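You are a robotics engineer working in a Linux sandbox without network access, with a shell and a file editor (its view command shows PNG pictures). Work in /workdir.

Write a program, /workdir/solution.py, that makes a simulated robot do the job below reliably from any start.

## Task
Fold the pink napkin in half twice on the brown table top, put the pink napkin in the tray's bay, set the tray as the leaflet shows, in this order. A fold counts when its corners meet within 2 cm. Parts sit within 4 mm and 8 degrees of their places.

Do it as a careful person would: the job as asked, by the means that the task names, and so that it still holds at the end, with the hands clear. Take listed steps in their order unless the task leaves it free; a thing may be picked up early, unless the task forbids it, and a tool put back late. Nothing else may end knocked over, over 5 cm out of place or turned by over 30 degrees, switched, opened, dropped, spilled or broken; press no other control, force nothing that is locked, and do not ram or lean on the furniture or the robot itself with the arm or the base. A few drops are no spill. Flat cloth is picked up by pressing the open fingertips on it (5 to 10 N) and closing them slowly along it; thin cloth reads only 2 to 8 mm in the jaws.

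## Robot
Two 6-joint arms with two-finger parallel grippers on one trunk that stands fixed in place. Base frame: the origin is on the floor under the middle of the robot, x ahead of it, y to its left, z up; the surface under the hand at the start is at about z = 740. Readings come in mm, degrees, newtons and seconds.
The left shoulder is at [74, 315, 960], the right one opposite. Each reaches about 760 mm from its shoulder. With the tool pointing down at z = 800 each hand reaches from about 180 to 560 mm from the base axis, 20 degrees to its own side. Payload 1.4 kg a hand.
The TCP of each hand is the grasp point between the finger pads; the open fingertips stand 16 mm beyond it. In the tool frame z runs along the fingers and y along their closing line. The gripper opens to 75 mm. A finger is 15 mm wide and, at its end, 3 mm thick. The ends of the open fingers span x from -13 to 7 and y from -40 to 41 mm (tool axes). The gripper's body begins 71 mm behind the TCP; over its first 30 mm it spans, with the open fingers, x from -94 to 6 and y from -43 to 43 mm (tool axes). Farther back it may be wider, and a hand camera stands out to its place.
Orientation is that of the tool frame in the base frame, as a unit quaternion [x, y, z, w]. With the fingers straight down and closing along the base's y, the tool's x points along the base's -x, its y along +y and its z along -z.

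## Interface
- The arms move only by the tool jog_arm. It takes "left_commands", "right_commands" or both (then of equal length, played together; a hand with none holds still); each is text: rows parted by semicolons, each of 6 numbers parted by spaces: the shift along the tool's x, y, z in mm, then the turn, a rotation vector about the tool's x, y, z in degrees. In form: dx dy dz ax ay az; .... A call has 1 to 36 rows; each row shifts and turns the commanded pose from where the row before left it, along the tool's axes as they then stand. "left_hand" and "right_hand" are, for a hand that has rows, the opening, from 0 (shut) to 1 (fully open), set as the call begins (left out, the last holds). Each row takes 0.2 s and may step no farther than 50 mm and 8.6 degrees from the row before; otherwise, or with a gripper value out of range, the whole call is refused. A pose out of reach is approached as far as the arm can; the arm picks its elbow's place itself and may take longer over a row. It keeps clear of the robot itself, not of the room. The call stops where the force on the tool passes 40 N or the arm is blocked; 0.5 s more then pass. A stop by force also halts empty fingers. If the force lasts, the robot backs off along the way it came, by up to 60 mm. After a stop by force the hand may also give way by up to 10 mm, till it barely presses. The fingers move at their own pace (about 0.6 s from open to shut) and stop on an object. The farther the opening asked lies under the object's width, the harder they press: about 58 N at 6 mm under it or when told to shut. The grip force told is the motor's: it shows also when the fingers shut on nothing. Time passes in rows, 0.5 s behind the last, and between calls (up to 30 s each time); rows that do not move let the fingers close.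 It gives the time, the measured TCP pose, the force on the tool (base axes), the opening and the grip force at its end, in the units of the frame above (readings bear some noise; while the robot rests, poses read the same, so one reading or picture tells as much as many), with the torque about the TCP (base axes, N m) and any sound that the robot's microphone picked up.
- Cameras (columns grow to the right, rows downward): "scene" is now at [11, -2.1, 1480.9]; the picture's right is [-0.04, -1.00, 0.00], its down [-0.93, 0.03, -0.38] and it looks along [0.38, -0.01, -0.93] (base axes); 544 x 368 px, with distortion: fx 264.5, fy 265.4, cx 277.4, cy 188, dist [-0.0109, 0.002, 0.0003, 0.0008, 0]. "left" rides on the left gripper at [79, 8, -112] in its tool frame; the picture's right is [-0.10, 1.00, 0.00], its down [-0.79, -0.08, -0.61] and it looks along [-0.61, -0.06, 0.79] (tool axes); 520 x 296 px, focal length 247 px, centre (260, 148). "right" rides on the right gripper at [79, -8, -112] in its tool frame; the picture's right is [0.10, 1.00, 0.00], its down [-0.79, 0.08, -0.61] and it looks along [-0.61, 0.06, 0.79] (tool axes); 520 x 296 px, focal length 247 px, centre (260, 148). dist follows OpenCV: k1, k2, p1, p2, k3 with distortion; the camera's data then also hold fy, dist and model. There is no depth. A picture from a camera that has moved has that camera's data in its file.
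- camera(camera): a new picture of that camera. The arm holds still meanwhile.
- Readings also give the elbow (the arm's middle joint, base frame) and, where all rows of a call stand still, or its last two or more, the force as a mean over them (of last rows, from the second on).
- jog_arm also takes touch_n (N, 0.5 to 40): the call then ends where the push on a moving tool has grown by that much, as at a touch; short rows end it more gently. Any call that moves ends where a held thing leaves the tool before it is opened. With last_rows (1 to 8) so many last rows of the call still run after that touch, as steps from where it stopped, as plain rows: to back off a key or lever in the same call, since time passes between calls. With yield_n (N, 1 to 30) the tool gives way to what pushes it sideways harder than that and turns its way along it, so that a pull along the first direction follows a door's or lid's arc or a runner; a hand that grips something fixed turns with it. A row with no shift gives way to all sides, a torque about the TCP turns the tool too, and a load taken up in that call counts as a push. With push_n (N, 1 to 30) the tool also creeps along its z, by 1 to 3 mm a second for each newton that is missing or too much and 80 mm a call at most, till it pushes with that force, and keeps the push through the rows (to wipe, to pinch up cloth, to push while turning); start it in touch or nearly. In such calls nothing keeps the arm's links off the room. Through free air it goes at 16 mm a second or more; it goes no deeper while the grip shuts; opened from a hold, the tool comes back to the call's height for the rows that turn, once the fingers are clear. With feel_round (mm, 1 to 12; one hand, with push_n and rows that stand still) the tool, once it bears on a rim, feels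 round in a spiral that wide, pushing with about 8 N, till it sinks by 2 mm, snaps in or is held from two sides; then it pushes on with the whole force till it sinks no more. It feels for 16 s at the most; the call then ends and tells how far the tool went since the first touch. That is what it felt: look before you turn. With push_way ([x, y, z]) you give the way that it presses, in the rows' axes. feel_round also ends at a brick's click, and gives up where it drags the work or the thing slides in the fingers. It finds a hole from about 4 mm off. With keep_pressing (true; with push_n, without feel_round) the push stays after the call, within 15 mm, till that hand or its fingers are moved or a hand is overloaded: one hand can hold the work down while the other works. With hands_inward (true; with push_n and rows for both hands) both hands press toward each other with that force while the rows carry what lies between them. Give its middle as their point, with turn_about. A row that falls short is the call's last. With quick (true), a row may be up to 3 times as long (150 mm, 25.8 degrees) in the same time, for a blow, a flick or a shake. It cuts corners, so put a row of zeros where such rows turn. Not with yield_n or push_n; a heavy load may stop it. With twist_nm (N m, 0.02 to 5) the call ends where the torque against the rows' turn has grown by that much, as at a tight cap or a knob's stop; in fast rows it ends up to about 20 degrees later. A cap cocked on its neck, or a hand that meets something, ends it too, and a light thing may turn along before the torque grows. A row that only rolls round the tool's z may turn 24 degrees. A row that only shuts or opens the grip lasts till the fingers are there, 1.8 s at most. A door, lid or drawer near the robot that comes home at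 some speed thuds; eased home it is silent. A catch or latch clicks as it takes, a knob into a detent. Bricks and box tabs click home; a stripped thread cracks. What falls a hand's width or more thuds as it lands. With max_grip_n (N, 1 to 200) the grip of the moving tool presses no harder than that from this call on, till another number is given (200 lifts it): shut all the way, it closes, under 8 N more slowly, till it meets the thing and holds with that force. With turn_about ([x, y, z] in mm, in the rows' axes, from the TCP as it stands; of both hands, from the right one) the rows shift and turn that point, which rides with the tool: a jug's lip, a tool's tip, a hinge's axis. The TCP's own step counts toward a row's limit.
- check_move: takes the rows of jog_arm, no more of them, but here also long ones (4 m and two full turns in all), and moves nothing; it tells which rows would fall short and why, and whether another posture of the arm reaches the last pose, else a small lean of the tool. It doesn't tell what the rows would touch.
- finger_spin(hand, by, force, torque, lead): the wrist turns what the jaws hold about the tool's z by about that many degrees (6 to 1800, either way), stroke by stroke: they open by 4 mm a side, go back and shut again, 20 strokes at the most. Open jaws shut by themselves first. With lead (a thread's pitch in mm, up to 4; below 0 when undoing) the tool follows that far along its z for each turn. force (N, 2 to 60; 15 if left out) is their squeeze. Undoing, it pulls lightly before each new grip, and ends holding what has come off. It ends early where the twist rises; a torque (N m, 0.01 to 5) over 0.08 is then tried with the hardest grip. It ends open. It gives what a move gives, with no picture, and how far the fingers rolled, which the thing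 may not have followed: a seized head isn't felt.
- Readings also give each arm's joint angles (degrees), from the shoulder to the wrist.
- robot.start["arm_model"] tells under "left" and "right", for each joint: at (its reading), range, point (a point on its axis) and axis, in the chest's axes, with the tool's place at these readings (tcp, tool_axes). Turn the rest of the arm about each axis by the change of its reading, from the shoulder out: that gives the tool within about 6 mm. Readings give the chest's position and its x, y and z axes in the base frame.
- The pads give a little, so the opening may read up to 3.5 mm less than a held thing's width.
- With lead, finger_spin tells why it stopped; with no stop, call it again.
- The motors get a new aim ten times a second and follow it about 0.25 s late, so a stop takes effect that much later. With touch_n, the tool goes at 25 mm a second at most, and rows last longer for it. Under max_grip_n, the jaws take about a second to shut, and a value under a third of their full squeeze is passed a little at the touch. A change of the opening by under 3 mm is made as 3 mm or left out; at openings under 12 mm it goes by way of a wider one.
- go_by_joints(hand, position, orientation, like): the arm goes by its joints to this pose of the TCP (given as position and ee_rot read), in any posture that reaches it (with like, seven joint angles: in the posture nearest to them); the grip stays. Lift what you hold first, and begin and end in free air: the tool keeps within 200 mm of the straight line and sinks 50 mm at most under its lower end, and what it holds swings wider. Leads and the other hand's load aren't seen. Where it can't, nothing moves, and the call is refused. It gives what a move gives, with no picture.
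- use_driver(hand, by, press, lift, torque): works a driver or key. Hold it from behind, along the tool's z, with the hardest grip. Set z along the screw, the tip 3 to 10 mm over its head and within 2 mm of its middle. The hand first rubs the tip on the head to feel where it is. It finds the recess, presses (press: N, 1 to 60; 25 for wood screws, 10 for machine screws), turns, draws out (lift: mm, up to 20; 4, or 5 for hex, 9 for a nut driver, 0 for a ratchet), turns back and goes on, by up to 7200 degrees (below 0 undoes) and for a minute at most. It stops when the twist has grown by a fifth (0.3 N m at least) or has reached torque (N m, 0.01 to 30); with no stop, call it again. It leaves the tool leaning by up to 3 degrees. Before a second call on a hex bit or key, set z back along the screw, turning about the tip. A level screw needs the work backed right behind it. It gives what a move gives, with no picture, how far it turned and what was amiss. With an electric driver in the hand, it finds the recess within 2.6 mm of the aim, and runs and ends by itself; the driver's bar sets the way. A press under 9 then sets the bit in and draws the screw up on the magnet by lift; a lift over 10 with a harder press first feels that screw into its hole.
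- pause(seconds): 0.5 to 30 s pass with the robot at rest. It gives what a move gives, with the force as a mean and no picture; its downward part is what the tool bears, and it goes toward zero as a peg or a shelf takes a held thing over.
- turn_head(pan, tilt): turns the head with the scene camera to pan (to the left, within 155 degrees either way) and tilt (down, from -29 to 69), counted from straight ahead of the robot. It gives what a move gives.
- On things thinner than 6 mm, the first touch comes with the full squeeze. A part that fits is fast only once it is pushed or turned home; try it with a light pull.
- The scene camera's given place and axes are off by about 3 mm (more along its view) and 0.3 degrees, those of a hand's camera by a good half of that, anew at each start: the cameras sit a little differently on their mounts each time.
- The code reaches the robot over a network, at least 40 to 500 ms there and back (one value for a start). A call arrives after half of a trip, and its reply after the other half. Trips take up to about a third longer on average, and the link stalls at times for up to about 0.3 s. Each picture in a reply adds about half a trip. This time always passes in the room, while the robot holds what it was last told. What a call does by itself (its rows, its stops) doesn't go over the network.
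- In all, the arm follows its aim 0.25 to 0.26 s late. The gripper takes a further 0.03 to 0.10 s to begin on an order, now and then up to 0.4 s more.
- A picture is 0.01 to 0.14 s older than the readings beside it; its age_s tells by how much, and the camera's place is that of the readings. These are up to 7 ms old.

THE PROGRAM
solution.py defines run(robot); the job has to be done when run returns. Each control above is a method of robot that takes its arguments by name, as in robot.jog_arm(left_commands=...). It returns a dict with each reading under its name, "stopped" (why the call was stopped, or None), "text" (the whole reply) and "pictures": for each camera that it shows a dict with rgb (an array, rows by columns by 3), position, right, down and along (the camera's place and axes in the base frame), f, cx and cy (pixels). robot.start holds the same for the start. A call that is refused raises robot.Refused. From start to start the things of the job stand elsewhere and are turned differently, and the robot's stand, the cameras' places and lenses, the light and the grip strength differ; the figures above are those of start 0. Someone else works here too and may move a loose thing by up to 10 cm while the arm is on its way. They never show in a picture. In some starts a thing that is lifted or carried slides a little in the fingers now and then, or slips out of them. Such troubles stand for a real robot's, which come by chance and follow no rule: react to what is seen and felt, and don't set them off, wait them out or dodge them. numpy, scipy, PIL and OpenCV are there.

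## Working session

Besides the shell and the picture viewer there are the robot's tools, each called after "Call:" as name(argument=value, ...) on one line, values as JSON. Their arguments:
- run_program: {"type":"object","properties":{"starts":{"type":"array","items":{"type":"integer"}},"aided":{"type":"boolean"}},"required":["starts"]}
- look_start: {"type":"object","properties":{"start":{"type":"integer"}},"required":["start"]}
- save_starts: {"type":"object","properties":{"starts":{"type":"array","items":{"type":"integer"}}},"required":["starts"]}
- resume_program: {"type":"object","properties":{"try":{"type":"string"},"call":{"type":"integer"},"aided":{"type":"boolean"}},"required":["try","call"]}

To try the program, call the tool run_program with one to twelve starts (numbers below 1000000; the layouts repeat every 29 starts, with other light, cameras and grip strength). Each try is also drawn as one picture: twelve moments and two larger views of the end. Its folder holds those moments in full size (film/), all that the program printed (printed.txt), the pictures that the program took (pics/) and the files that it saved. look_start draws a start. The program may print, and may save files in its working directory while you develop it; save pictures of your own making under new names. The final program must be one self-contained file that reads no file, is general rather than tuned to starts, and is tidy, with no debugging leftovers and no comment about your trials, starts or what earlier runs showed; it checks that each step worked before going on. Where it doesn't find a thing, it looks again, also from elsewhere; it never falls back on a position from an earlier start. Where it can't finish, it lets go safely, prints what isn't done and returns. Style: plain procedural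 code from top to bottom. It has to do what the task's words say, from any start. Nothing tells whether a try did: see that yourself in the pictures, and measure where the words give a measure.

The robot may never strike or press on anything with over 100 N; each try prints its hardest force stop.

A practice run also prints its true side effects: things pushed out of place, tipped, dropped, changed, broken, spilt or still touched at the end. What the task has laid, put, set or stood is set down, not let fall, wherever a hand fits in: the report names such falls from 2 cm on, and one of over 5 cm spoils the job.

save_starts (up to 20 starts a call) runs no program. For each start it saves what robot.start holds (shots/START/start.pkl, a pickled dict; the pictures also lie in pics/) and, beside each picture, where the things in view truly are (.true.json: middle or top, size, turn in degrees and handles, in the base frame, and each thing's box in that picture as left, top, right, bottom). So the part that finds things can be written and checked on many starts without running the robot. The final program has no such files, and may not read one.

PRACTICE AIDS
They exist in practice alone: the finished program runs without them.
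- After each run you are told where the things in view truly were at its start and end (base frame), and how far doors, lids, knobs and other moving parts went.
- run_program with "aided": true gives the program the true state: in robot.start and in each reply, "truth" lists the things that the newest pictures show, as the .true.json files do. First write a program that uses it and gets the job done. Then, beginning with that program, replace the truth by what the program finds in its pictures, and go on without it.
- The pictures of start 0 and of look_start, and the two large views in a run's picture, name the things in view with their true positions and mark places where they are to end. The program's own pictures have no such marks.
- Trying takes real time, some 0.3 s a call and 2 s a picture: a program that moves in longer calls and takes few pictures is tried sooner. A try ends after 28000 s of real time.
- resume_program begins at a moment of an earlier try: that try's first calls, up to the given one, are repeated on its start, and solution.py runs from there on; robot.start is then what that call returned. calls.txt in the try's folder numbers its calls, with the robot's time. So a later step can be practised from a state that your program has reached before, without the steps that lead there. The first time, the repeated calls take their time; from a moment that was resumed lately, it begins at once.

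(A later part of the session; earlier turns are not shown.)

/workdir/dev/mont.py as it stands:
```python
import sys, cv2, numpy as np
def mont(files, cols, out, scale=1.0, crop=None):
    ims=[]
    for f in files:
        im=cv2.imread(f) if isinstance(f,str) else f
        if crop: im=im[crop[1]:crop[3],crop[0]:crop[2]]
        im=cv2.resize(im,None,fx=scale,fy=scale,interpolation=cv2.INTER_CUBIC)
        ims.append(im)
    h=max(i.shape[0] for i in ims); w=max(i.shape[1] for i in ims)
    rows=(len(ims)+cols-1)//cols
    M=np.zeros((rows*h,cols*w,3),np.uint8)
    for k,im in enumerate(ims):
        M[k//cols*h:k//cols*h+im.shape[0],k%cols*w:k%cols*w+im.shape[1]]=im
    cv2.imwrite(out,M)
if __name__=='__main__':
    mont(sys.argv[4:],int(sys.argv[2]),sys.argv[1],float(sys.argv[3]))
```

```bash
cd /workdir/dev; cat src/40_napkin.py x25.py
```

```text
# ---------------------------------------------------------------- the napkin

NAPKIN = 324.0
PINCH_WIDTH = 50.0
# Where the hands take the strip, from the right end of its crease: (across, along).
CREASE_HOLD, CORNER_HOLD = np.array([16.0, 36, 0]), np.array([126.0, 20, 0])


def flat_pose(point, yaw):
    return shift([point[0], point[1], TABLE]) @ turn(Z, yaw)


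def napkin_outline():
    view = look('scene')
    return on_plane(view, napkin_edge(view), TABLE + 2)


def edge_at(points, axis, way, low=-999, high=999):
    """Where an outline ends along an axis, going this way, between two values of the other axis."""
    reach = way * points[(points[:, 1 - axis] > low) & (points[:, 1 - axis] < high), axis]
    return way * np.median(reach[reach > np.percentile(reach, 97) - 14]) if len(reach) > 3 else np.nan


def napkin_frame(outline):
    """The level pose in the middle of the near edge, with the napkin's depth and width."""
    frame = flat_pose(outline.mean(0), (cv2.minAreaRect(outline[:, :2].astype(np.float32))[2] + 45) % 90 - 45)
    for _ in range(2):
        local = carried(inv(frame), outline)
        right, left = (edge_at(local, Y, way) for way in (-1, 1))
        inner = (right + left) / 2
        nears = edge_at(local, X, -1, right, inner), edge_at(local, X, -1, inner, left)
        skew = np.degrees(2 * (nears[0] - nears[1]) / (left - right))
        frame = frame @ shift([np.mean(nears), inner, 0]) @ turn(Z, skew)
    return frame, edge_at(carried(inv(frame), outline), X, 1), left - right


def tip_pose(point, yaw, pitch):
    """The tool pose whose fingertips touch down at this point."""
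    pose = tool_pose(point, yaw, pitch)
    lean = (UP @ pose[..., :3, :3])[..., :1]
    return pose @ shift(np.array([1.5, 0, 0]) - FINGERTIP + np.clip(lean / 0.1, -1, 1) * [7.5, 0, 0])


def leaning(pose, toward, angle):
    """The pose with the hand leant over toward a heading, about its fingertips."""
    tip = shift(place_of(pose @ shift(FINGERTIP))) @ turn(Z, toward)
    return tip @ turn(Y, angle) @ inv(tip) @ pose


def eased(hand, path):
    """The path with the hand leant toward its shoulder wherever the joints need that."""
    tilts, back = np.arange(0, 56, 4), bearing(hand, place_of(path)) + 180
    slack = np.minimum(leeway(hand, leaning(path, back, tilts[:, None])), 8)
    need = gaussian_filter1d(maximum_filter1d(tilts[slack.argmax(0)], 7).astype(float), 1.3)
    return leaning(path, back, need)


def room_for_both(paths, width=12):
    return min(clearance(hand, paths[hand][::2], width, table=20, other=paths[OTHER[hand]][::2]).min()
               for hand in SIDE)


def room_on_table(frame, low, high):
    """How far a patch keeps from the table's front edge and from all that stands on the table."""
    points = carried(frame, np.array(list(product(*np.linspace(low, high, 12).T, [8]))))
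    gaps = [points[:, 0] - WORLD.table_front, gap_to_fittings(points)]
    return np.min(gaps + [gap_to_thing(thing, points) for thing in WORLD.things])


def approach(hand, pose, width, height=25):
    open_to(hand, width)
    if not travel(hand, raised(pose, height), within=1.5):
        raise Mishap('the %s hand finds no way to the napkin' % hand)


def lift_off(hands, height=22):
    for hand in hands:
        ARM[hand].push = np.zeros(3)
    follow({hand: line(tool(hand), raised(tool(hand), height), count=5) for hand in hands}, free=False)
    for hand in hands:
        renew_aim(hand)


def pinch(grips, force=7):
    """Press the open fingertips on the cloth and close them along it."""
    follow({hand: line(tool(hand), raised(grip, 8), count=4) for hand, grip in grips.items()})
    follow({hand: line(raised(grip, 8), raised(grip, -2), count=4) for hand, grip in grips.items()}, free=False)
    for hand in grips:
        ARM[hand].push = -force * UP
    follow({hand: [raised(grip, -2)] for hand, grip in grips.items()}, free=False)
    jog({hand: np.zeros((14, 6)) for hand in grips}, push_n=force, **{hand + '_hand': 0.0 for hand in grips})
    lift_off(grips, 12)


def holds_cloth(hand):
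    return 1.0 < ARM[hand].width < 14


def line_across(outline, row):
    """The level pose in the middle of the line this far from the near edge, and the line's length."""
    near, _, width = napkin_frame(outline)
    local, ends = carried(inv(near), outline), []
    for side in (1, -1):
        x = edge_at(local, X, -1, *sorted(side * (width / 2 - np.array([14, 50])))) + row
        ends.append([x, edge_at(local, Y, side, x - 25, x + 25), 0])
    left, right = carried(near, np.array(ends))
    return flat_pose((left + right) / 2, heading(left - right) - 90), norm(left - right)


def lay_paths(start, end, width, hang, way, lean, pitches):
    """Paths that lift the napkin by a line across it and lay it down again, this line leading."""
    paths = {}
    for (hand, side), pitch in zip(SIDE.items(), pitches):
        grip = tip_pose([0, side * (width / 2 - 11), 1], -90 * side, pitch)
        held = leaning(shift([0, side * max(2, 160 - width / 2), 0]) @ grip, 180, lean)
        keys = [start @ raised(grip, 12), start @ shift([(way > 0) * 80, 0, hang + 45]) @ held]
        keys += [end @ shift([-way * back, 0, height]) @ held for back, height
                 in ((hang + TAUT + 10, hang + 45), (hang + TAUT - 5, hang + 10), (TAUT, 14), (0, 7))]
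        counts = int(hang / 12), 10, 6, int(hang / 9), 6
        paths[hand] = np.concatenate([[start @ grip]] + [line(*leg, count=count) for *leg, count
                                                         in zip(keys, keys[1:], counts)])
        paths[hand][1:] = eased(hand, paths[hand][1:])
    return paths


def plan_lay(start, ends, width, hang, way, leans):
    """The paths to the first of these ends that leave the hands room."""
    choices = []
    for hand, side in SIDE.items():
        pitches = np.array([0, 10, 20, 30, -6, -14, -25, -35])
        grips = start @ tip_pose(np.tile([0, side * (width / 2 - 11), 1.0], (8, 1)), -90 * side, pitches)
        room = clearance(hand, grips, PINCH_WIDTH, table=20, other=parking_pose(OTHER[hand]))
        choices.append(pitches[(room > 7) & (leeway(hand, grips) > 4)])
    pairs = sorted(product(choices[0], choices[1][:2]), key=norm)
    for end, lean, pitches in product(ends[:8], leans, pairs):
        paths = lay_paths(start, end, width, hang, way, lean, pitches)
        if room_for_both(paths) > 7:
            dbg('lay', pose_step(end)[[0, 1, 5]], np.array(pitches), lean)  # DEV
            return paths
    return None


def lift_and_lay(paths, width, draw_off):
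    for hand, path in paths.items():
        approach(hand, path[0], width)
    pinch({hand: path[0] for hand, path in paths.items()})
    r4('pinched')  # DEV
    assert all(holds_cloth(hand) for hand in SIDE)
    n = len(paths['left']); k = n - (6 + (27 if n > 60 else 15))  # DEV
    follow({hand: path[1:k - 6] for hand, path in paths.items()}); r4('hang')  # DEV
    follow({hand: path[k - 6:-6] for hand, path in paths.items()}); r4('down')  # DEV
    follow({hand: path[-6:] for hand, path in paths.items()})
    r4('laid')  # DEV
    jog({hand: np.zeros((3, 6)) for hand in SIDE}, left_hand=16 / JAWS, right_hand=16 / JAWS)
    follow({hand: lines([path[-1], shift(draw_off) @ path[-1], shift(draw_off + 45 * UP) @ path[-1]], 8)
            for hand, path in paths.items()})
    for hand in SIDE:
        park(hand)
    r4('free')  # DEV


def places_to_lay(near, goal_x, low, high, rate):
    """Level poses in line with the napkin whose patch has room, the best rated first."""
    ends = [near @ shift([goal_x - near[0, 3] + x, y, 0]) @ turn(Z, yaw)
            for x, y, yaw in product(range(-40, 81, 20), range(-8, 25, 8), (0, -heading(near[:3, 0])))]
    rooms = np.array([room_on_table(end, low, high) for end in ends])
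    rated = [(rate(end) + min(room, 15), end) for end, room in zip(ends, rooms) if room > -2]
    return [end for _, end in sorted(rated, key=lambda entry: -entry[0])]


def turn_napkin_over():
    """Its corners nest best when the folds are made from its other side."""
    start, width = line_across(napkin_outline(), NAPKIN / 6)
    hang = NAPKIN * 5 / 6 - PINCH_WIDTH / 2
    goal_x = max(WORLD.table_front + 22 + hang, 520)
    dbg('line', pose_step(start)[[0, 1, 5]], width)  # DEV
    ends = places_to_lay(start, goal_x, (-hang - 5, -width / 2), (22, width / 2),
                         lambda end: -0.2 * abs(end[0, 3] - goal_x))
    lift_and_lay(plan_lay(start, ends, width, hang, 1, (0, 15, 30)), PINCH_WIDTH, np.array([FLIPOFF, 0, 3]))


def first_fold():
    outline = napkin_outline()
    start, width = line_across(outline, NAPKIN / 2)
    dbg('line', pose_step(start)[[0, 1, 5]], width, 'depth', napkin_frame(outline)[1])  # DEV
    hang = (NAPKIN - PINCH_WIDTH) / 2
    ends = places_to_lay(start, 380, (-14, -width / 2), (NAPKIN / 2, width / 2),
                         lambda end: min(hold_room(end @ shift([-10, -width / 2, 0])), 14) - 0.1 * abs(end[0, 3] - 385))
    lift_and_lay(plan_lay(start, ends, width, hang, -1, (30, 15)), PINCH_WIDTH, np.array([-30, 0, 3]))


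def scoop_pose(point, yaw, lean, width, swing=0):
    """The hand on its side, with its lower fingertip at this point."""
    pose = tool_pose(point, yaw, lean, 90) @ turn(Y, swing) @ shift([1.5, width / 2, -16])
    return raised(pose, point[2] - carried(pose, finger_points(width, -1))[:, 2].min())


def hold_poses(strip):
    """Where the left hand scoops the crease, and where the right one goes under the end and stops."""
    return (strip @ scoop_pose(CREASE_HOLD, YN, LN, 30),
            strip @ scoop_pose([ENTER, CORNER_HOLD[1] + NLEFT * 0.7, 0], 102, 40, 50, -15),
            strip @ scoop_pose(CORNER_HOLD, 102, 40, 50, -15))


def hold_room(strip):
    crease, entry, corner = hold_poses(strip)
    left = np.array([shift(-30 * strip[:3, 0]) @ crease, crease])
    right = np.array([shift(-30 * strip[:3, 1] + 8 * UP) @ entry, corner])
    return min(clearance(hand, poses, 40, table=20, other=parking_pose(OTHER[hand])).min()
               for hand, poses in zip(SIDE, (left, right)))


def feel_table(hand, pose):
    """Touch down at a pose on the table. Gives how much higher the table seems there."""
    follow({hand: line(tool(hand), raised(pose, -10), count=8)}, free=False)
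    return carried(tool(hand), finger_points(ARM[hand].width, -1))[:, 2].min() - TABLE


def slide_to(hand, goal):
    """Slide a fingertip along the table, making up for what friction holds it back."""
    follow({hand: line(tool(hand), goal, 5)}, free=False)
    aim = goal
    for _ in range(3):
        miss = np.minimum(place_of(goal - tool(hand)), [99, 99, 0])
        if norm(miss) > 2:
            aim = shift(0.7 * miss) @ aim
            follow({hand: [aim]}, free=False)


def clamp(hand, pose, width):
    """Bring the upper finger down on what lies on the lower one."""
    end = pose @ shift([0, 6 - width / 2, 0])
    follow({hand: line(pose, end, count=3)}, free=False, **{hand + '_hand': 12 / JAWS})
    open_to(hand, 0, 4)
    return holds_cloth(hand)


def scoop(hand, pose, width, run_up):
    """Slide the lower finger under a crease and take it."""
    start = shift(-run_up) @ pose
    approach(hand, start, width, 18)
    pose = raised(pose, feel_table(hand, start))
    slide_to(hand, pose)
    return clamp(hand, raised(pose, 3), width)


def take_strip_end():
    """The left hand lifts the crease, so that the right one gets under both layers of the end."""
    outline = napkin_outline()
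    near, _, width = napkin_frame(outline)
    local = carried(inv(near), outline)
    end = edge_at(local, Y, -1, 40, 140)
    strip = near @ shift([edge_at(local, X, -1, end + 15, end + 60) - 4, end, 0])
    across, along = strip[:3, 0], strip[:3, 1]
    crease, entry, corner = hold_poses(strip)
    dbg('strip', pose_step(strip)[[0, 1, 5]], 'A', carried(inv(strip), C()[1:3]).ravel(), 'room', hold_room(strip))  # DEV
    assert scoop('left', crease, 30, 30 * across)
    r4('crease')  # DEV
    held = tool('left')
    glide('left', shift(LIFT * UP + NLEFT * along + NFAR * across) @ leaning(held, heading(along), TILT), 8)
    start = shift(-32 * along + 8 * UP) @ entry
    approach('right', start, 50)
    follow({'right': lines([tool('right'), start, raised(entry, 3)], 7)})
    height = feel_table('right', entry) + 2
    glide('right', raised(entry, height), 6)
    r4('in')  # DEV
    follow({'right': line(tool('right'), raised(corner, height), count=16),
            'left': line(tool('left'), raised(held, 4), count=16)})
    assert clamp('right', raised(corner, height), 50)
    r4('corner')  # DEV
    return strip


def fingertips(hand):
    return place_of(tool(hand) @ shift(FINGERTIP - [1.5, 0, 0]))


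def carry_paths(strip, goals):
    """Arcs over the strip's middle. The left hand rolls, as when turning a page."""
    angles = np.linspace(0, np.pi, 37)[1:]
    shares, paths = 0.35 * (1 - np.cos(angles)) + 0.3 * angles / np.pi, {}
    for hand, goal in goals.items():
        start = fingertips(hand)
        height = ARC * norm(goal - start) / 2 - 20
        points = start + np.outer(shares, goal - start) + np.outer(height * np.sin(angles), UP)
        yaw = heading(strip[:3, 0])
        if hand == 'left':
            turned = np.clip((angles / np.pi - 0.05) / 0.8, 0, 1)
            poses = tool_pose(points, yaw + YN + (YEND - YN) * turned, LN + 15 * np.sin(angles), 90 + (ROLL - 90) * turned)
        else:
            poses = tool_pose(points, yaw + 102, 40 - 25 * shares, 90) @ turn(Y, -15)
        paths[hand] = eased(hand, poses @ shift([1.5, 0, 0] - FINGERTIP))
    return paths


def second_fold(strip):
    across, along = strip[:3, 0], strip[:3, 1]
    pull = -PULL * along + 35 * UP
    follow({hand: lines([tool(hand), raised(tool(hand), 25), shift(pull) @ tool(hand)], 7) for hand in SIDE})
    r4('pulled')  # DEV
    local = carried(inv(strip), napkin_outline())
    end = edge_at(local, Y, 1, 60, 150) - 4
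    side = edge_at(local, X, 1, end - 70, end - 10) - NAPKIN / 2
    dbg('end', side, end, 'true', carried(inv(strip), C()[[0, 3]]).mean(0) - [162, 0, 0], 'tips', carried(inv(strip), np.array([fingertips(h) for h in SIDE]))[:, :2].ravel())  # DEV
    goals = carried(strip, np.array([[side + CREASE_HOLD[0], end - CREASE_HOLD[1] - NSHORT, 26],
                                     [side + CORNER_HOLD[0] + 5, end - CORNER_HOLD[1] - FSHORT, 12]]))
    paths = carry_paths(strip, dict(zip(SIDE, goals)))
    dbg('carry room', room_for_both(paths, 2))  # DEV
    follow({hand: path[:20] for hand, path in paths.items()})
    r4('apex')  # DEV
    follow({hand: path[20:] for hand, path in paths.items()})
    look('right');r4('landed')  # DEV
    jog({hand: np.zeros((3, 6)) for hand in SIDE}, left_hand=14 / JAWS, right_hand=14 / JAWS)
    ways = {'left': [-32 * across + 8 * UP, -36 * across + 50 * UP], 'right': [SWEEP * along + 14 * UP, SWEEP * along + 55 * UP]}
    follow({hand: lines([path[-1]] + [shift(by) @ path[-1] for by in ways[hand]], 6) for hand, path in paths.items()})
    r4('open')  # DEV
    for hand in SIDE:
        park(hand)
    r4('folded')  # DEV


def drag_path(grip, goal):
    """Low over the tray's wall, so that the napkin trails flat behind its crease."""
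    by = place_of(goal - grip) * [1, 1, 0]
    keys = [grip, shift(DRAGH * UP + 30 * unit(by)) @ grip, shift(DRAGH * UP - 50 * unit(by)) @ raised(goal, -TRAY_FLOOR), goal]
    return eased('right', lines(keys, 9))


def put_napkin_in_bay():
    outline = napkin_outline()
    frame = flat_pose(outline.mean(0), heading(WORLD.tray[:3, 0]))
    local = carried(inv(frame), outline)
    near, far = (edge_at(local, X, way) for way in (-1, 1))
    crease = frame @ shift([(near + far) / 2, edge_at(local, Y, -1, near + 50, far - 50), 0])
    dbg('quarter', place_of(crease), far - near, edge_at(local, Y, 1) - edge_at(local, Y, -1))  # DEV
    anchor = crease @ tip_pose([0, 95, 0], -90, 25)
    approach('left', anchor, 0, 40)
    follow({'left': line(tool('left'), raised(anchor, 4), 6)}, free=False)
    ARM['left'].push = -3 * UP
    follow({'left': [raised(anchor, 4)]}, free=False)
    r4('anchored')  # DEV
    grip = crease @ scoop_pose([0, 20, 0], 90, 40, 50)
    held = scoop('right', grip, 50, 36 * crease[:3, 1])
    look('right');r4('scooped')  # DEV
    lift_off(['left'], 50)
    assert held
    goal = WORLD.tray @ shift([-35, -85, TRAY_FLOOR + 3]) @ inv(crease) @ grip @ shift([0, -19, 0])
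    path = drag_path(tool('right'), goal)
    follow({'right': path[:len(path) // 2]})
    look('right');r4('half')  # DEV
    follow({'right': path[len(path) // 2:]})
    look('right');r4('there')  # DEV
    open_to('right', 16)
    away = -crease[:3, 1]
    follow({'right': lines([path[-1], shift(24 * away + 8 * UP) @ path[-1], shift(30 * away + 60 * UP) @ path[-1]], 6)})
    for hand in SIDE:
        park(hand)
    r4('in bay')  # DEV
YN,LN,ENTER,LIFT,NLEFT,NFAR,TILT,ARC,YEND,ROLL,PULL,NSHORT,FSHORT,SWEEP,DRAGH,TAUT,FLIPOFF=-20,40,55,42,12,10,30,0.85,-12,-75,75,4,6,15,36,40,12
def body(robot):
    if START<0: prologue(robot,False)
    else: restore()
    truth_world();WORLD.table_front=WORLD.tray[0,3]-180
    if START<1: turn_napkin_over();checkpoint('flip')
    if START<2: first_fold();checkpoint('fold1')
    if STOP<3: return look('scene')
    if START<3: WORLD.strip=take_strip_end();checkpoint('held')
    if START<4: second_fold(WORLD.strip);checkpoint('fold2')
    put_napkin_in_bay();look('scene')
```

```bash
cd /workdir/dev; wc -l src/*.py; cat build.sh exp.sh see.sh ins.sh; cat src/10_core.py
```

```text
  288 src/10_core.py
  187 src/20_plan.py
  186 src/30_vision.py
  114 src/34_find.py
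  110 src/36_things.py
  165 src/38_survey.py
  359 src/40_napkin.py
  365 src/50_parts.py
 1774 total
#!/bin/bash
# build.sh            -> final
# [CK="glob of checkpoints"] build.sh dev [exp]  -> with the logging wrapper (and an experiment)
cd /workdir/dev
cat src/*.py > lib.py
if [ "$1" = dev ]; then shift
  { cat lib.py; echo "CK=["; if [ -n "$CK" ]; then (cd ../runs; for f in $CK; do echo "'$(base64 -w0 $f)',"; done); fi; echo "]"; cat devwrap.py "$@"; } > ../solution.py
else grep -v '# DEV$' lib.py > ../solution.py; fi
python3 -m py_compile ../solution.py
#!/bin/bash
# exp.sh "ck glob" script "python lines"
cd /workdir/dev; echo "$3" > params.py; CK="$1" ./build.sh dev $2 params.py
#!/bin/bash
# see.sh N cols scale count : dbg of the last N runs, montage of their last pictures
cd /workdir/runs; R=$(ls -d * | tail -$1); F=
for r in $R; do echo "== $r"; grep -vE "fittings|cal left|cal right|CHECKPOINT cal" $r/dbg.txt; tail -5 $r/printed.txt | grep -v "^$"; [ -n "$4" ] && F="$F $(ls $r/pics/*.png | tail -$4)"; done
[ -n "$4" ] && python3 ../dev/mont.py ../dev/m.png $2 $3 $F
exit 0
#!/bin/bash
cd /workdir/runs; for r in $(ls -d $1); do echo; echo -n "== $r"; grep -E "plan right|STOPPED|MISHAP|FAILED|EXC|SHORT|CYCLE|AIM| D |free" $r/dbg.txt | awk '{n=$1; $1="";$2=""; s=substr($0,3,110); if($3=="D") printf " %s",substr(s,3); else if($3=="AIM") printf " |%s",substr(s,8); else if($3=="free") printf " %s",s; else printf "\n%s %s",n,s}'; done; echo
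"""Fold the napkin twice, lay it in the tray's bay, then set the tray as the leaflet shows.

Lengths are in mm and angles in degrees. A pose is a 4 x 4 matrix in the base frame.
"""
from itertools import product
from types import SimpleNamespace as Record

import cv2
import numpy as np
from numpy.linalg import inv, norm
from scipy.ndimage import gaussian_filter1d, map_coordinates, maximum_filter1d
from scipy.optimize import least_squares
from scipy.spatial.transform import Rotation

TABLE = 740.0
SIDE = {'left': 1, 'right': -1}
OTHER = {'left': 'right', 'right': 'left'}
X, Y, Z = 0, 1, 2
UP = np.array([0.0, 0.0, 1.0])
JAWS = 75.0
FINGERTIP = np.array([0.0, 0.0, 16.0])
CAMERA = np.array([79.0, 0.0, -112.0])
JOINT_STIFFNESS = np.array([1.4, 1.4, 1.4, 0.19, 0.19, 0.19])  # N m a degree
JOINT_RANGE = np.array([[-148, 173], [-88, 118], [22, 175], [-88, 88], [2, 178], [-118, 118]])

ARM = {}
WORLD = Record(things=[], wood={}, bay_top=20.0)


class Mishap(Exception):
    """A step has gone wrong."""


# ---------------------------------------------------------------- poses

def shift(by):
    by = np.asarray(by, float)
    pose = np.zeros(by.shape[:-1] + (4, 4)) + np.eye(4)
    pose[..., :3, 3] = by
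    return pose


def turn(axis, angle):
    angle = np.radians(angle)
    i, j = (axis + 1) % 3, (axis + 2) % 3
    pose = np.zeros(np.shape(angle) + (4, 4)) + np.eye(4)
    pose[..., i, i] = pose[..., j, j] = np.cos(angle)
    pose[..., j, i] = np.sin(angle)
    pose[..., i, j] = -np.sin(angle)
    return pose


def step_pose(step):
    """The pose of a shift and a rotation vector."""
    pose = shift(step[..., :3])
    pose[..., :3, :3] = Rotation.from_rotvec(np.radians(step[..., 3:])).as_matrix()
    return pose


def pose_step(pose):
    return np.r_[pose[:3, 3], np.degrees(Rotation.from_matrix(pose[:3, :3]).as_rotvec())]


def tool_pose(point, yaw, pitch, roll=0.0):
    """Fingers down, then swung forward by pitch toward the heading yaw."""
    return shift(point) @ turn(Z, yaw) @ turn(Y, 180 - np.asarray(pitch)) @ turn(Z, roll)


def place_of(pose):
    return pose[..., :3, 3]


def carried(pose, points):
    return points @ np.swapaxes(pose[..., :3, :3], -1, -2) + pose[..., None, :3, 3]


def raised(pose, height):
    return shift(height * UP) @ pose


def heading(vector):
    return np.degrees(np.arctan2(vector[..., 1], vector[..., 0]))


def level(angle):
    angle = np.radians(angle)
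    return np.stack([np.cos(angle), np.sin(angle), 0 * angle], -1)


def unit(vector):
    return vector / (norm(vector, axis=-1, keepdims=True) + 1e-9)


def line(start, end, pace=28.0, count=None):
    """Poses from start (left out) to end, pace mm or a fifth as many degrees apart."""
    step = pose_step(inv(start) @ end)
    count = count or int(max(norm(step[:3]), 5 * norm(step[3:])) / pace) + 1
    return start @ step_pose(np.outer(np.arange(1, count + 1) / count, step))


def lines(poses, pace=28.0):
    return np.concatenate([line(a, b, pace) for a, b in zip(poses, poses[1:])])


# ---------------------------------------------------------------- kinematics

def root(hand):
    return np.array([60.0, 300.0 * SIDE[hand], 960.0])


def chain(hand, joints):
    """Poses of elbow, wrist, knuckle and tool."""
    side, q = SIDE[hand], np.moveaxis(joints, -1, 0)
    shoulder = shift(root(hand)) @ turn(Z, -side * q[0]) @ shift([20, 0, 0])
    elbow = shoulder @ turn(Y, q[1]) @ shift([0, 0, 264])
    wrist = elbow @ turn(Y, q[2] - 90) @ shift([245, 0, 60])
    knuckle = wrist @ turn(Y, q[3]) @ shift([74, 0, 0])
    flange = knuckle @ turn(Z, side * (q[4] - 90)) @ turn(X, -side * q[5])
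    return elbow, wrist, knuckle, flange @ shift([166.3, 0, -44]) @ turn(Y, 90)


def joints_for(hand, pose):
    """Joint angles of a tool pose; out of reach, the elbow's angle leaves its range."""
    side = SIDE[hand]
    knuckle = place_of(pose @ shift([-44, 0, -166.3])) - root(hand)
    yaw = heading(knuckle)
    flange = turn(Z, -yaw) @ pose @ turn(Y, -90)
    swing = np.degrees(np.arcsin(np.clip(flange[..., 1, 0], -1, 1)))
    dip = np.arctan2(-flange[..., 2, 0], flange[..., 0, 0])
    roll = np.degrees(np.arctan2(-flange[..., 1, 2], flange[..., 1, 1]))
    out = norm(knuckle[..., :2], axis=-1) - 20 - 74 * np.cos(dip)
    up = knuckle[..., 2] + 74 * np.sin(dip)
    upper, fore, span = 264.0, np.hypot(245, 60), np.hypot(out, up)
    lift = np.arccos(np.clip((upper ** 2 + span ** 2 - fore ** 2) / (2 * upper * span), -1, 1))
    bend = np.arccos(np.clip((span ** 2 - upper ** 2 - fore ** 2) / (2 * upper * fore), -1, 1))
    shoulder = np.degrees(np.arctan2(out, up) - lift)
    elbow = np.degrees(bend + np.arctan2(60, 245))
    wrist = np.degrees(dip) - shoulder - elbow + 90
    return np.stack([-side * yaw, shoulder, elbow, wrist, 90 + side * swing, -side * roll], -1)


def motor_angles(hand, pose):
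    """What the motors read when the tool truly has this pose."""
    errors = ARM[hand].errors
    return joints_for(hand, shift(-errors[6:9]) @ pose) - errors[:6]


def true_pose(hand, joints, errors):
    return shift(errors[6:9]) @ chain(hand, joints + errors[:6])[-1]


def leeway(hand, pose):
    """The least angle that a joint has left to its limit."""
    joints = motor_angles(hand, pose)
    return np.minimum(joints - JOINT_RANGE[:, 0], JOINT_RANGE[:, 1] - joints).min(-1)


def bearing(hand, point):
    return heading(np.asarray(point) - root(hand))


def tool(hand):
    return true_pose(hand, ARM[hand].joints, ARM[hand].errors)


# ---------------------------------------------------------------- motion

def start_arms(reply):
    """errors: joint offsets, shift of the arm's root and shift of its camera on the mount.

    aim is the commanded pose. The joints trail it by sag, and by play against their way.
    push is the force that the hand is to exert.
    """
    for hand in SIDE:
        ARM[hand] = Record(errors=np.zeros(12), sag=np.zeros(6), way=np.zeros(6), push=np.zeros(3),
                           load=None, play=np.array([0.25, 0.7, 0.5, 0.45, 0.45, 0.3]))
    take_readings(reply)
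    for hand, arm in ARM.items():
        arm.aim = chain(hand, arm.joints)[-1]


def take_readings(reply):
    for hand, arm in ARM.items():
        pose = shift(reply[hand + '_position'])
        pose[:3, :3] = Rotation.from_quat(reply[hand + '_ee_rot']).as_matrix()
        arm.joints = joints_for(hand, pose)
        arm.width = reply[hand + '_gripper_width']
        arm.squeeze = reply[hand + '_grasp_force']
        arm.force = np.array(reply[hand + '_ft_force'])
    return reply


def jog(rows, **options):
    for hand, steps in rows.items():
        options[hand + '_commands'] = ';'.join(' '.join('%.3f' % v for v in row) for row in steps)
    return take_readings(WORLD.robot.jog_arm(**options))


def lead_for(hand, joints, force):
    """How far the soft joints must be led for the load's foot or the fingertips to push with this force."""
    end = ARM[hand].load.pose if ARM[hand].load else shift(FINGERTIP)
    places = place_of(chain(hand, joints + 0.01 * np.eye(7, 6))[-1] @ end)
    return (places[:6] - places[6]) @ force / np.radians(10) / JOINT_STIFFNESS


def rows_for(hand, poses):
    """Rows that take the tool through these poses, leading each joint by what it trails."""
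    arm, rows = ARM[hand], []
    before = arm.joints
    for joints in motor_angles(hand, poses):
        arm.way = np.where(abs(joints - before) > 0.03, np.sign(joints - before), arm.way)
        lead = arm.sag + arm.play * arm.way + lead_for(hand, joints, arm.push)
        step = pose_step(inv(arm.aim) @ chain(hand, joints + lead)[-1])
        step = (step / max(1, norm(step[:3]) / 49, norm(step[3:]) / 8.4)).round(3)
        arm.aim = arm.aim @ step_pose(step)
        rows.append(step)
        before = joints
    return rows


def follow(paths, free=True, learn=True, **options):
    """Play a path for each hand. In free air, learn how far the joints trail."""
    count = max(len(path) for path in paths.values()) + 1
    paths = {hand: np.array(path)[np.minimum(np.arange(count), len(path) - 1)]
             for hand, path in paths.items()}
    for part in np.array_split(np.arange(count), (count + 35) // 36):
        reply = jog({hand: rows_for(hand, path[part]) for hand, path in paths.items()}, **options)
        short = 'out of reach' in reply['text']
        for hand in paths:
            arm = ARM[hand]
            if reply['stopped']:
                arm.aim = chain(hand, arm.joints)[-1]
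            elif short:
                dbg('SHORT', [l for l in reply['text'].split('\n') if 'out of reach' in l])  # DEV
                renew_aim(hand)
        for arm in ARM.values():
            if arm.load and not holds_load(arm):
                raise Mishap('the %s has slipped out' % arm.load.kind)
        if reply['stopped'] and (free or 'left the tool' in reply['stopped']):
            raise Mishap(reply['stopped'])
        if reply['stopped'] or short:
            return False
    for hand, path in paths.items():
        arm = ARM[hand]
        miss = np.clip(motor_angles(hand, path[-1]) - arm.joints, -2, 2) * (free and learn)
        arm.sag = np.clip(arm.sag + 0.8 * miss, -5, 5)
        arm.play = np.clip(arm.play + 0.2 * np.clip(miss, -0.5, 0.5) * arm.way, 0.1, 1.3)
    return True


def holds_load(arm):
    return arm.width > max(1.5, 0.4 * arm.load.width)


def settle(goals, within=1.0):
    """Correct the hands until they read their goals."""
    for _ in range(4):
        misses = {hand: pose_step(inv(goal) @ tool(hand)) for hand, goal in goals.items()}
        off = {hand: [goals[hand]] for hand, miss in misses.items()
               if max(norm(miss[:3]), 2.5 * norm(miss[3:])) > within}
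        if not off or not follow(off):
            return


def glide(hand, goal, pace=28.0, within=None, **options):
    """Go straight to a pose."""
    done = follow({hand: line(tool(hand), goal, pace)}, **options)
    if done and within:
        settle({hand: goal}, within)
    return done


def open_to(hand, width, rows=3, **options):
    jog({hand: np.zeros((rows, 6))}, **{hand + '_hand': float(np.clip(width / JAWS, 0, 1))}, **options)


def renew_aim(hand):
    """Calls that press or stop change the commanded pose; set it anew, in free air."""
    arm = ARM[hand]
    aim = chain(hand, arm.joints)[-1]
    try:
        take_readings(WORLD.robot.go_by_joints(
            hand=hand, position=place_of(aim).tolist(), like=np.insert(arm.joints, 2, 0).tolist(),
            orientation=Rotation.from_matrix(aim[:3, :3]).as_quat().tolist()))
    except WORLD.robot.Refused:
        return
    arm.aim, arm.sag = aim, np.zeros(6)
```

```bash
cd /workdir/dev; cat src/20_plan.py
```

```text
# ---------------------------------------------------------------- shapes and free space

# The round things as (height, radius) from the foot up.
PROFILE = {
    'flute': [(0, 19), (20, 19), (65, 22.5), (85, 22.5), (118, 20.5)],
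    'sleeve': [(0, 30.3), (44, 30.3)],
    'bottle': [(0, 26), (95, 26), (130, 15.5), (146, 12.7), (168, 12.3), (171, 13.6), (184, 13.6)],
    'vase': [(0, 16), (48, 16), (70, 7.7), (84, 9.2)],
    'rose': [(0, 2.7), (100, 2.7), (108, 16.5), (116, 11)],
    'block': [(0, 39), (43, 39)],
}
# A finger's sections as (z, least x, thickness) in the tool frame.
FINGER = np.array([(16, -9, 3), (4, -17, 4.5), (-8, -27, 7), (-20, -40, 11), (-32, -55, 16),
                   (-44, -74, 22), (-56, -88, 24), (-68, -88, 24)], float)
# Middles of the balls that make up the wrist, in the knuckle's frame.
KNUCKLE = np.array([(-37, 0, 0), (-37, 0, 45), (0, 0, 35), (0, 0, 60)], float)
# In the tray's frame, whose origin lies on the table under its middle.
TRAY_HALF, TRAY_FLOOR = np.array([140.0, 132.0]), 8.0
RAIL_FRONT, RAIL_TOP = 63.7, 28.0
HOLE_X = 101.9
HOLES = {'left flute': (102.0, 19.7), 'sleeve': (32.0, 30.7), 'vase': (-39.05, 16.73),
         'right flute': (-102.0, 19.7)}


def height_of(kind):
    return PROFILE[kind][-1][0]


def radius_at(kind, height):
    return np.interp(height, *np.transpose(PROFILE[kind]))


def finger_points(width, side):
    return np.array([(x, side * (width / 2 + out), z) for z, least, thick in FINGER
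                     for x in np.linspace(least, 6, int((6 - least) / 16) + 2)
                     for out in (0, thick)])


def hand_balls(width):
    """The gripper with its camera as balls (x, y, z, radius) in the tool frame."""
    balls = [(*point, 0) for side in (1, -1) for point in finger_points(width, side)]
    balls += [(x, y, -76, 14) for x in (-80, -56, -32, -8) for y in (-32, -11, 11, 32)]
    balls += [(-44, 0, z, 34) for z in (-105, -135)] + [(-44, 0, -166, 45)]
    balls += [(x, 0, -132, 9) for x in (0, 20, 40, 60)]
    balls += [(x, y, z, 11) for x, z in ((77, -127), (94, -114), (98, -120), (82, -133))
              for y in (-20, 0, 20)]
    return np.array(balls, float)


def load_balls(load):
    """What the hand holds as balls in the tool frame."""
    heights = np.linspace(0, height_of(load.kind), int(height_of(load.kind) / 20) + 2)
    points = [radius_at(load.kind, z) * level(angle) + z * UP
              for z in heights for angle in range(0, 360, 36)]
    return np.c_[carried(load.pose, np.array(points)), np.zeros(len(points))]


def gap_to_thing(thing, points):
    local = (points - place_of(thing.pose)) @ thing.pose[:3, :3]
    along = local[..., 2]
    aside = np.hypot(local[..., 0], local[..., 1]) - radius_at(thing.kind, along)
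    beyond = np.maximum(-along, along - height_of(thing.kind))
    return np.where((aside > 0) & (beyond > 0), np.hypot(aside, beyond), np.maximum(aside, beyond))


def gap_to_box(pose, low, high, points):
    local = (points - place_of(pose)) @ pose[:3, :3]
    return np.maximum(low - local, local - high).max(-1)


def gap_to_fittings(points):
    """Distance to the robot's base plate, the leaflet and the tray."""
    gaps = [gap_to_box(np.eye(4), [-200, -430, 850], [160, 430, 872], points),
            gap_to_box(WORLD.leaflet @ turn(Y, 36), [0, -215, -20], [200, 215, 335], points),
            gap_to_box(WORLD.tray, [*-TRAY_HALF, -9], [RAIL_FRONT, TRAY_HALF[1], WORLD.bay_top], points),
            gap_to_box(WORLD.tray, [RAIL_FRONT, -TRAY_HALF[1], -9], [*TRAY_HALF, RAIL_TOP], points)]
    return np.min(gaps, 0)


def body_points(hand, poses, width, load=None):
    """Middles and radii of the balls that make up hand, load and forearm at each pose."""
    balls = hand_balls(width)
    if load is not None:
        balls = np.vstack([balls, load_balls(load)])
    elbow, wrist, knuckle, _ = chain(hand, joints_for(hand, poses))
    forearm = np.stack([place_of(wrist + share * (elbow - wrist)) for share in (0, 0.2, 0.4, 0.7)], -2)
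    links = [carried(poses, balls[:, :3]), forearm, carried(knuckle, KNUCKLE)]
    return np.concatenate(links, -2), np.r_[balls[:, 3], np.full(4 + len(KNUCKLE), 43)]


def gap_between(first, second):
    """The least distance between two sets of balls."""
    (points, radii), (others, other_radii) = ((p[..., r > 0, :], r[r > 0]) for p, r in (first, second))
    spans = norm(points[..., :, None, :] - others[..., None, :, :], axis=-1)
    return (spans - radii[:, None] - other_radii).min((-1, -2))


def clearance(hand, poses, width=JAWS, load=None, but=(), table=0.0, fittings=0.0, other=None):
    """Room around the arm at each pose. The table and the fittings count as that much farther.

    The other hand stands where it is, or at the poses given.
    """
    points, radii = body_points(hand, poses, width, load)
    gaps = [points[..., 2] - TABLE + table, gap_to_fittings(points) + fittings]
    gaps += [gap_to_thing(thing, points) for thing in WORLD.things
             if not any(thing is one for one in but)]
    room = (np.min(gaps, 0) - radii).min(-1)
    elbow = place_of(chain(hand, joints_for(hand, poses))[0])
    upper_arm = root(hand) + np.array([[0, -60], [0, 0], [0.2, 0], [0.4, 0], [0.6, 0]]) @ np.stack([elbow - root(hand), 0 * elbow + UP], -2)
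    room = np.minimum(room, gap_between((points[..., :-8, :], radii[:-8]), (upper_arm, np.full(5, 58))))
    other = tool(OTHER[hand]) if other is None else other
    if norm(place_of(poses) - place_of(other), axis=-1).min(initial=999) < 500:
        room = np.minimum(room, gap_between((points, radii), body_points(OTHER[hand], other, width)))
    return np.where(leeway(hand, poses) > 2, room, -99)


def route(hand, goal, room):
    """The shortest way, keeping low with a load, that leaves this much room."""
    arm, start = ARM[hand], tool(hand)
    ends = place_of(np.array([start, goal]))
    end_room = clearance(hand, np.array([start, goal]), arm.width, arm.load, table=12)
    rng = np.random.default_rng(len(WORLD.things))
    ways = [(0, [start, goal])]
    for spread in rng.uniform(0, 1, 1500):
        top = ends[:, 2].min() + rng.uniform(0, 300) * spread ** 0.5
        way = [start]
        for share, pose in zip((0, 0.5, 1), (start, line(start, goal, count=2)[0], goal)):
            point = place_of(pose) + rng.normal(0, (130 if share == 0.5 else 35) * spread, 3)
            point[2] = max(top, place_of(pose)[2])
            if arm.load is None and share != 0.5:
                pose = pose @ turn(Y, rng.normal(0, 25 * spread)) @ turn(Z, rng.normal(0, 25 * spread))
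            way.append(shift(point - place_of(pose)) @ pose)
        way.append(goal)
        length = norm(np.diff(place_of(np.array(way)), axis=0), axis=1).sum()
        ways.append((length + 150 * spread + (4 * (top - ends[:, 2].min()) if arm.load else 0), way))
    for _, way in sorted(ways, key=lambda entry: entry[0]):
        if leeway(hand, np.array(way[1:])).min() < 2:
            continue
        path = lines(way, 16)
        from_ends = norm(place_of(path)[:, None] - ends, axis=-1)
        need = np.minimum(room, (np.maximum(end_room, -8) - 2 + 0.12 * from_ends).min(1))
        if all((clearance(hand, path[k::4], arm.width, arm.load, table=12) >= need[k::4]).all()
               for k in range(min(4, len(path)))):
            return way
    return None


def travel(hand, goal, within=None, rooms=(25, 15, 8), **options):
    """Go to a pose around all that stands on the table, if there is a way."""
    for room in rooms:
        way = route(hand, goal, room)
        if way:
            follow({hand: lines(way, 18 if ARM[hand].load else 32)}, **options)
            if within:
                settle({hand: goal}, within)
            return True
    return False


def reach_for(hand, goal, within=2.0, **options):
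    if not travel(hand, goal, within, **options):
        raise Mishap('the %s hand finds no way' % hand)


def parking_pose(hand):
    return tool_pose([230, 480 * SIDE[hand], 1020], 45 * SIDE[hand], 20)


def park(hand):
    """Take the hand up and out of the head camera's view."""
    if norm(place_of(tool(hand) - parking_pose(hand))) > 30:
        reach_for(hand, parking_pose(hand), None, rooms=(25, 15, 8, 0, -8))
        renew_aim(hand)


def rise_from_start():
    """Before anything is known: straight up, then aside, high above the table."""
    ways = {}
    for hand in SIDE:
        start = tool(hand)
        high = tool_pose([*place_of(start)[:2], 1025], bearing(hand, place_of(start)) / 2, 20)
        ways[hand] = lines([start, high, parking_pose(hand)])
    follow(ways, left_hand=1.0, right_hand=1.0)
    for hand in SIDE:
        renew_aim(hand)
```

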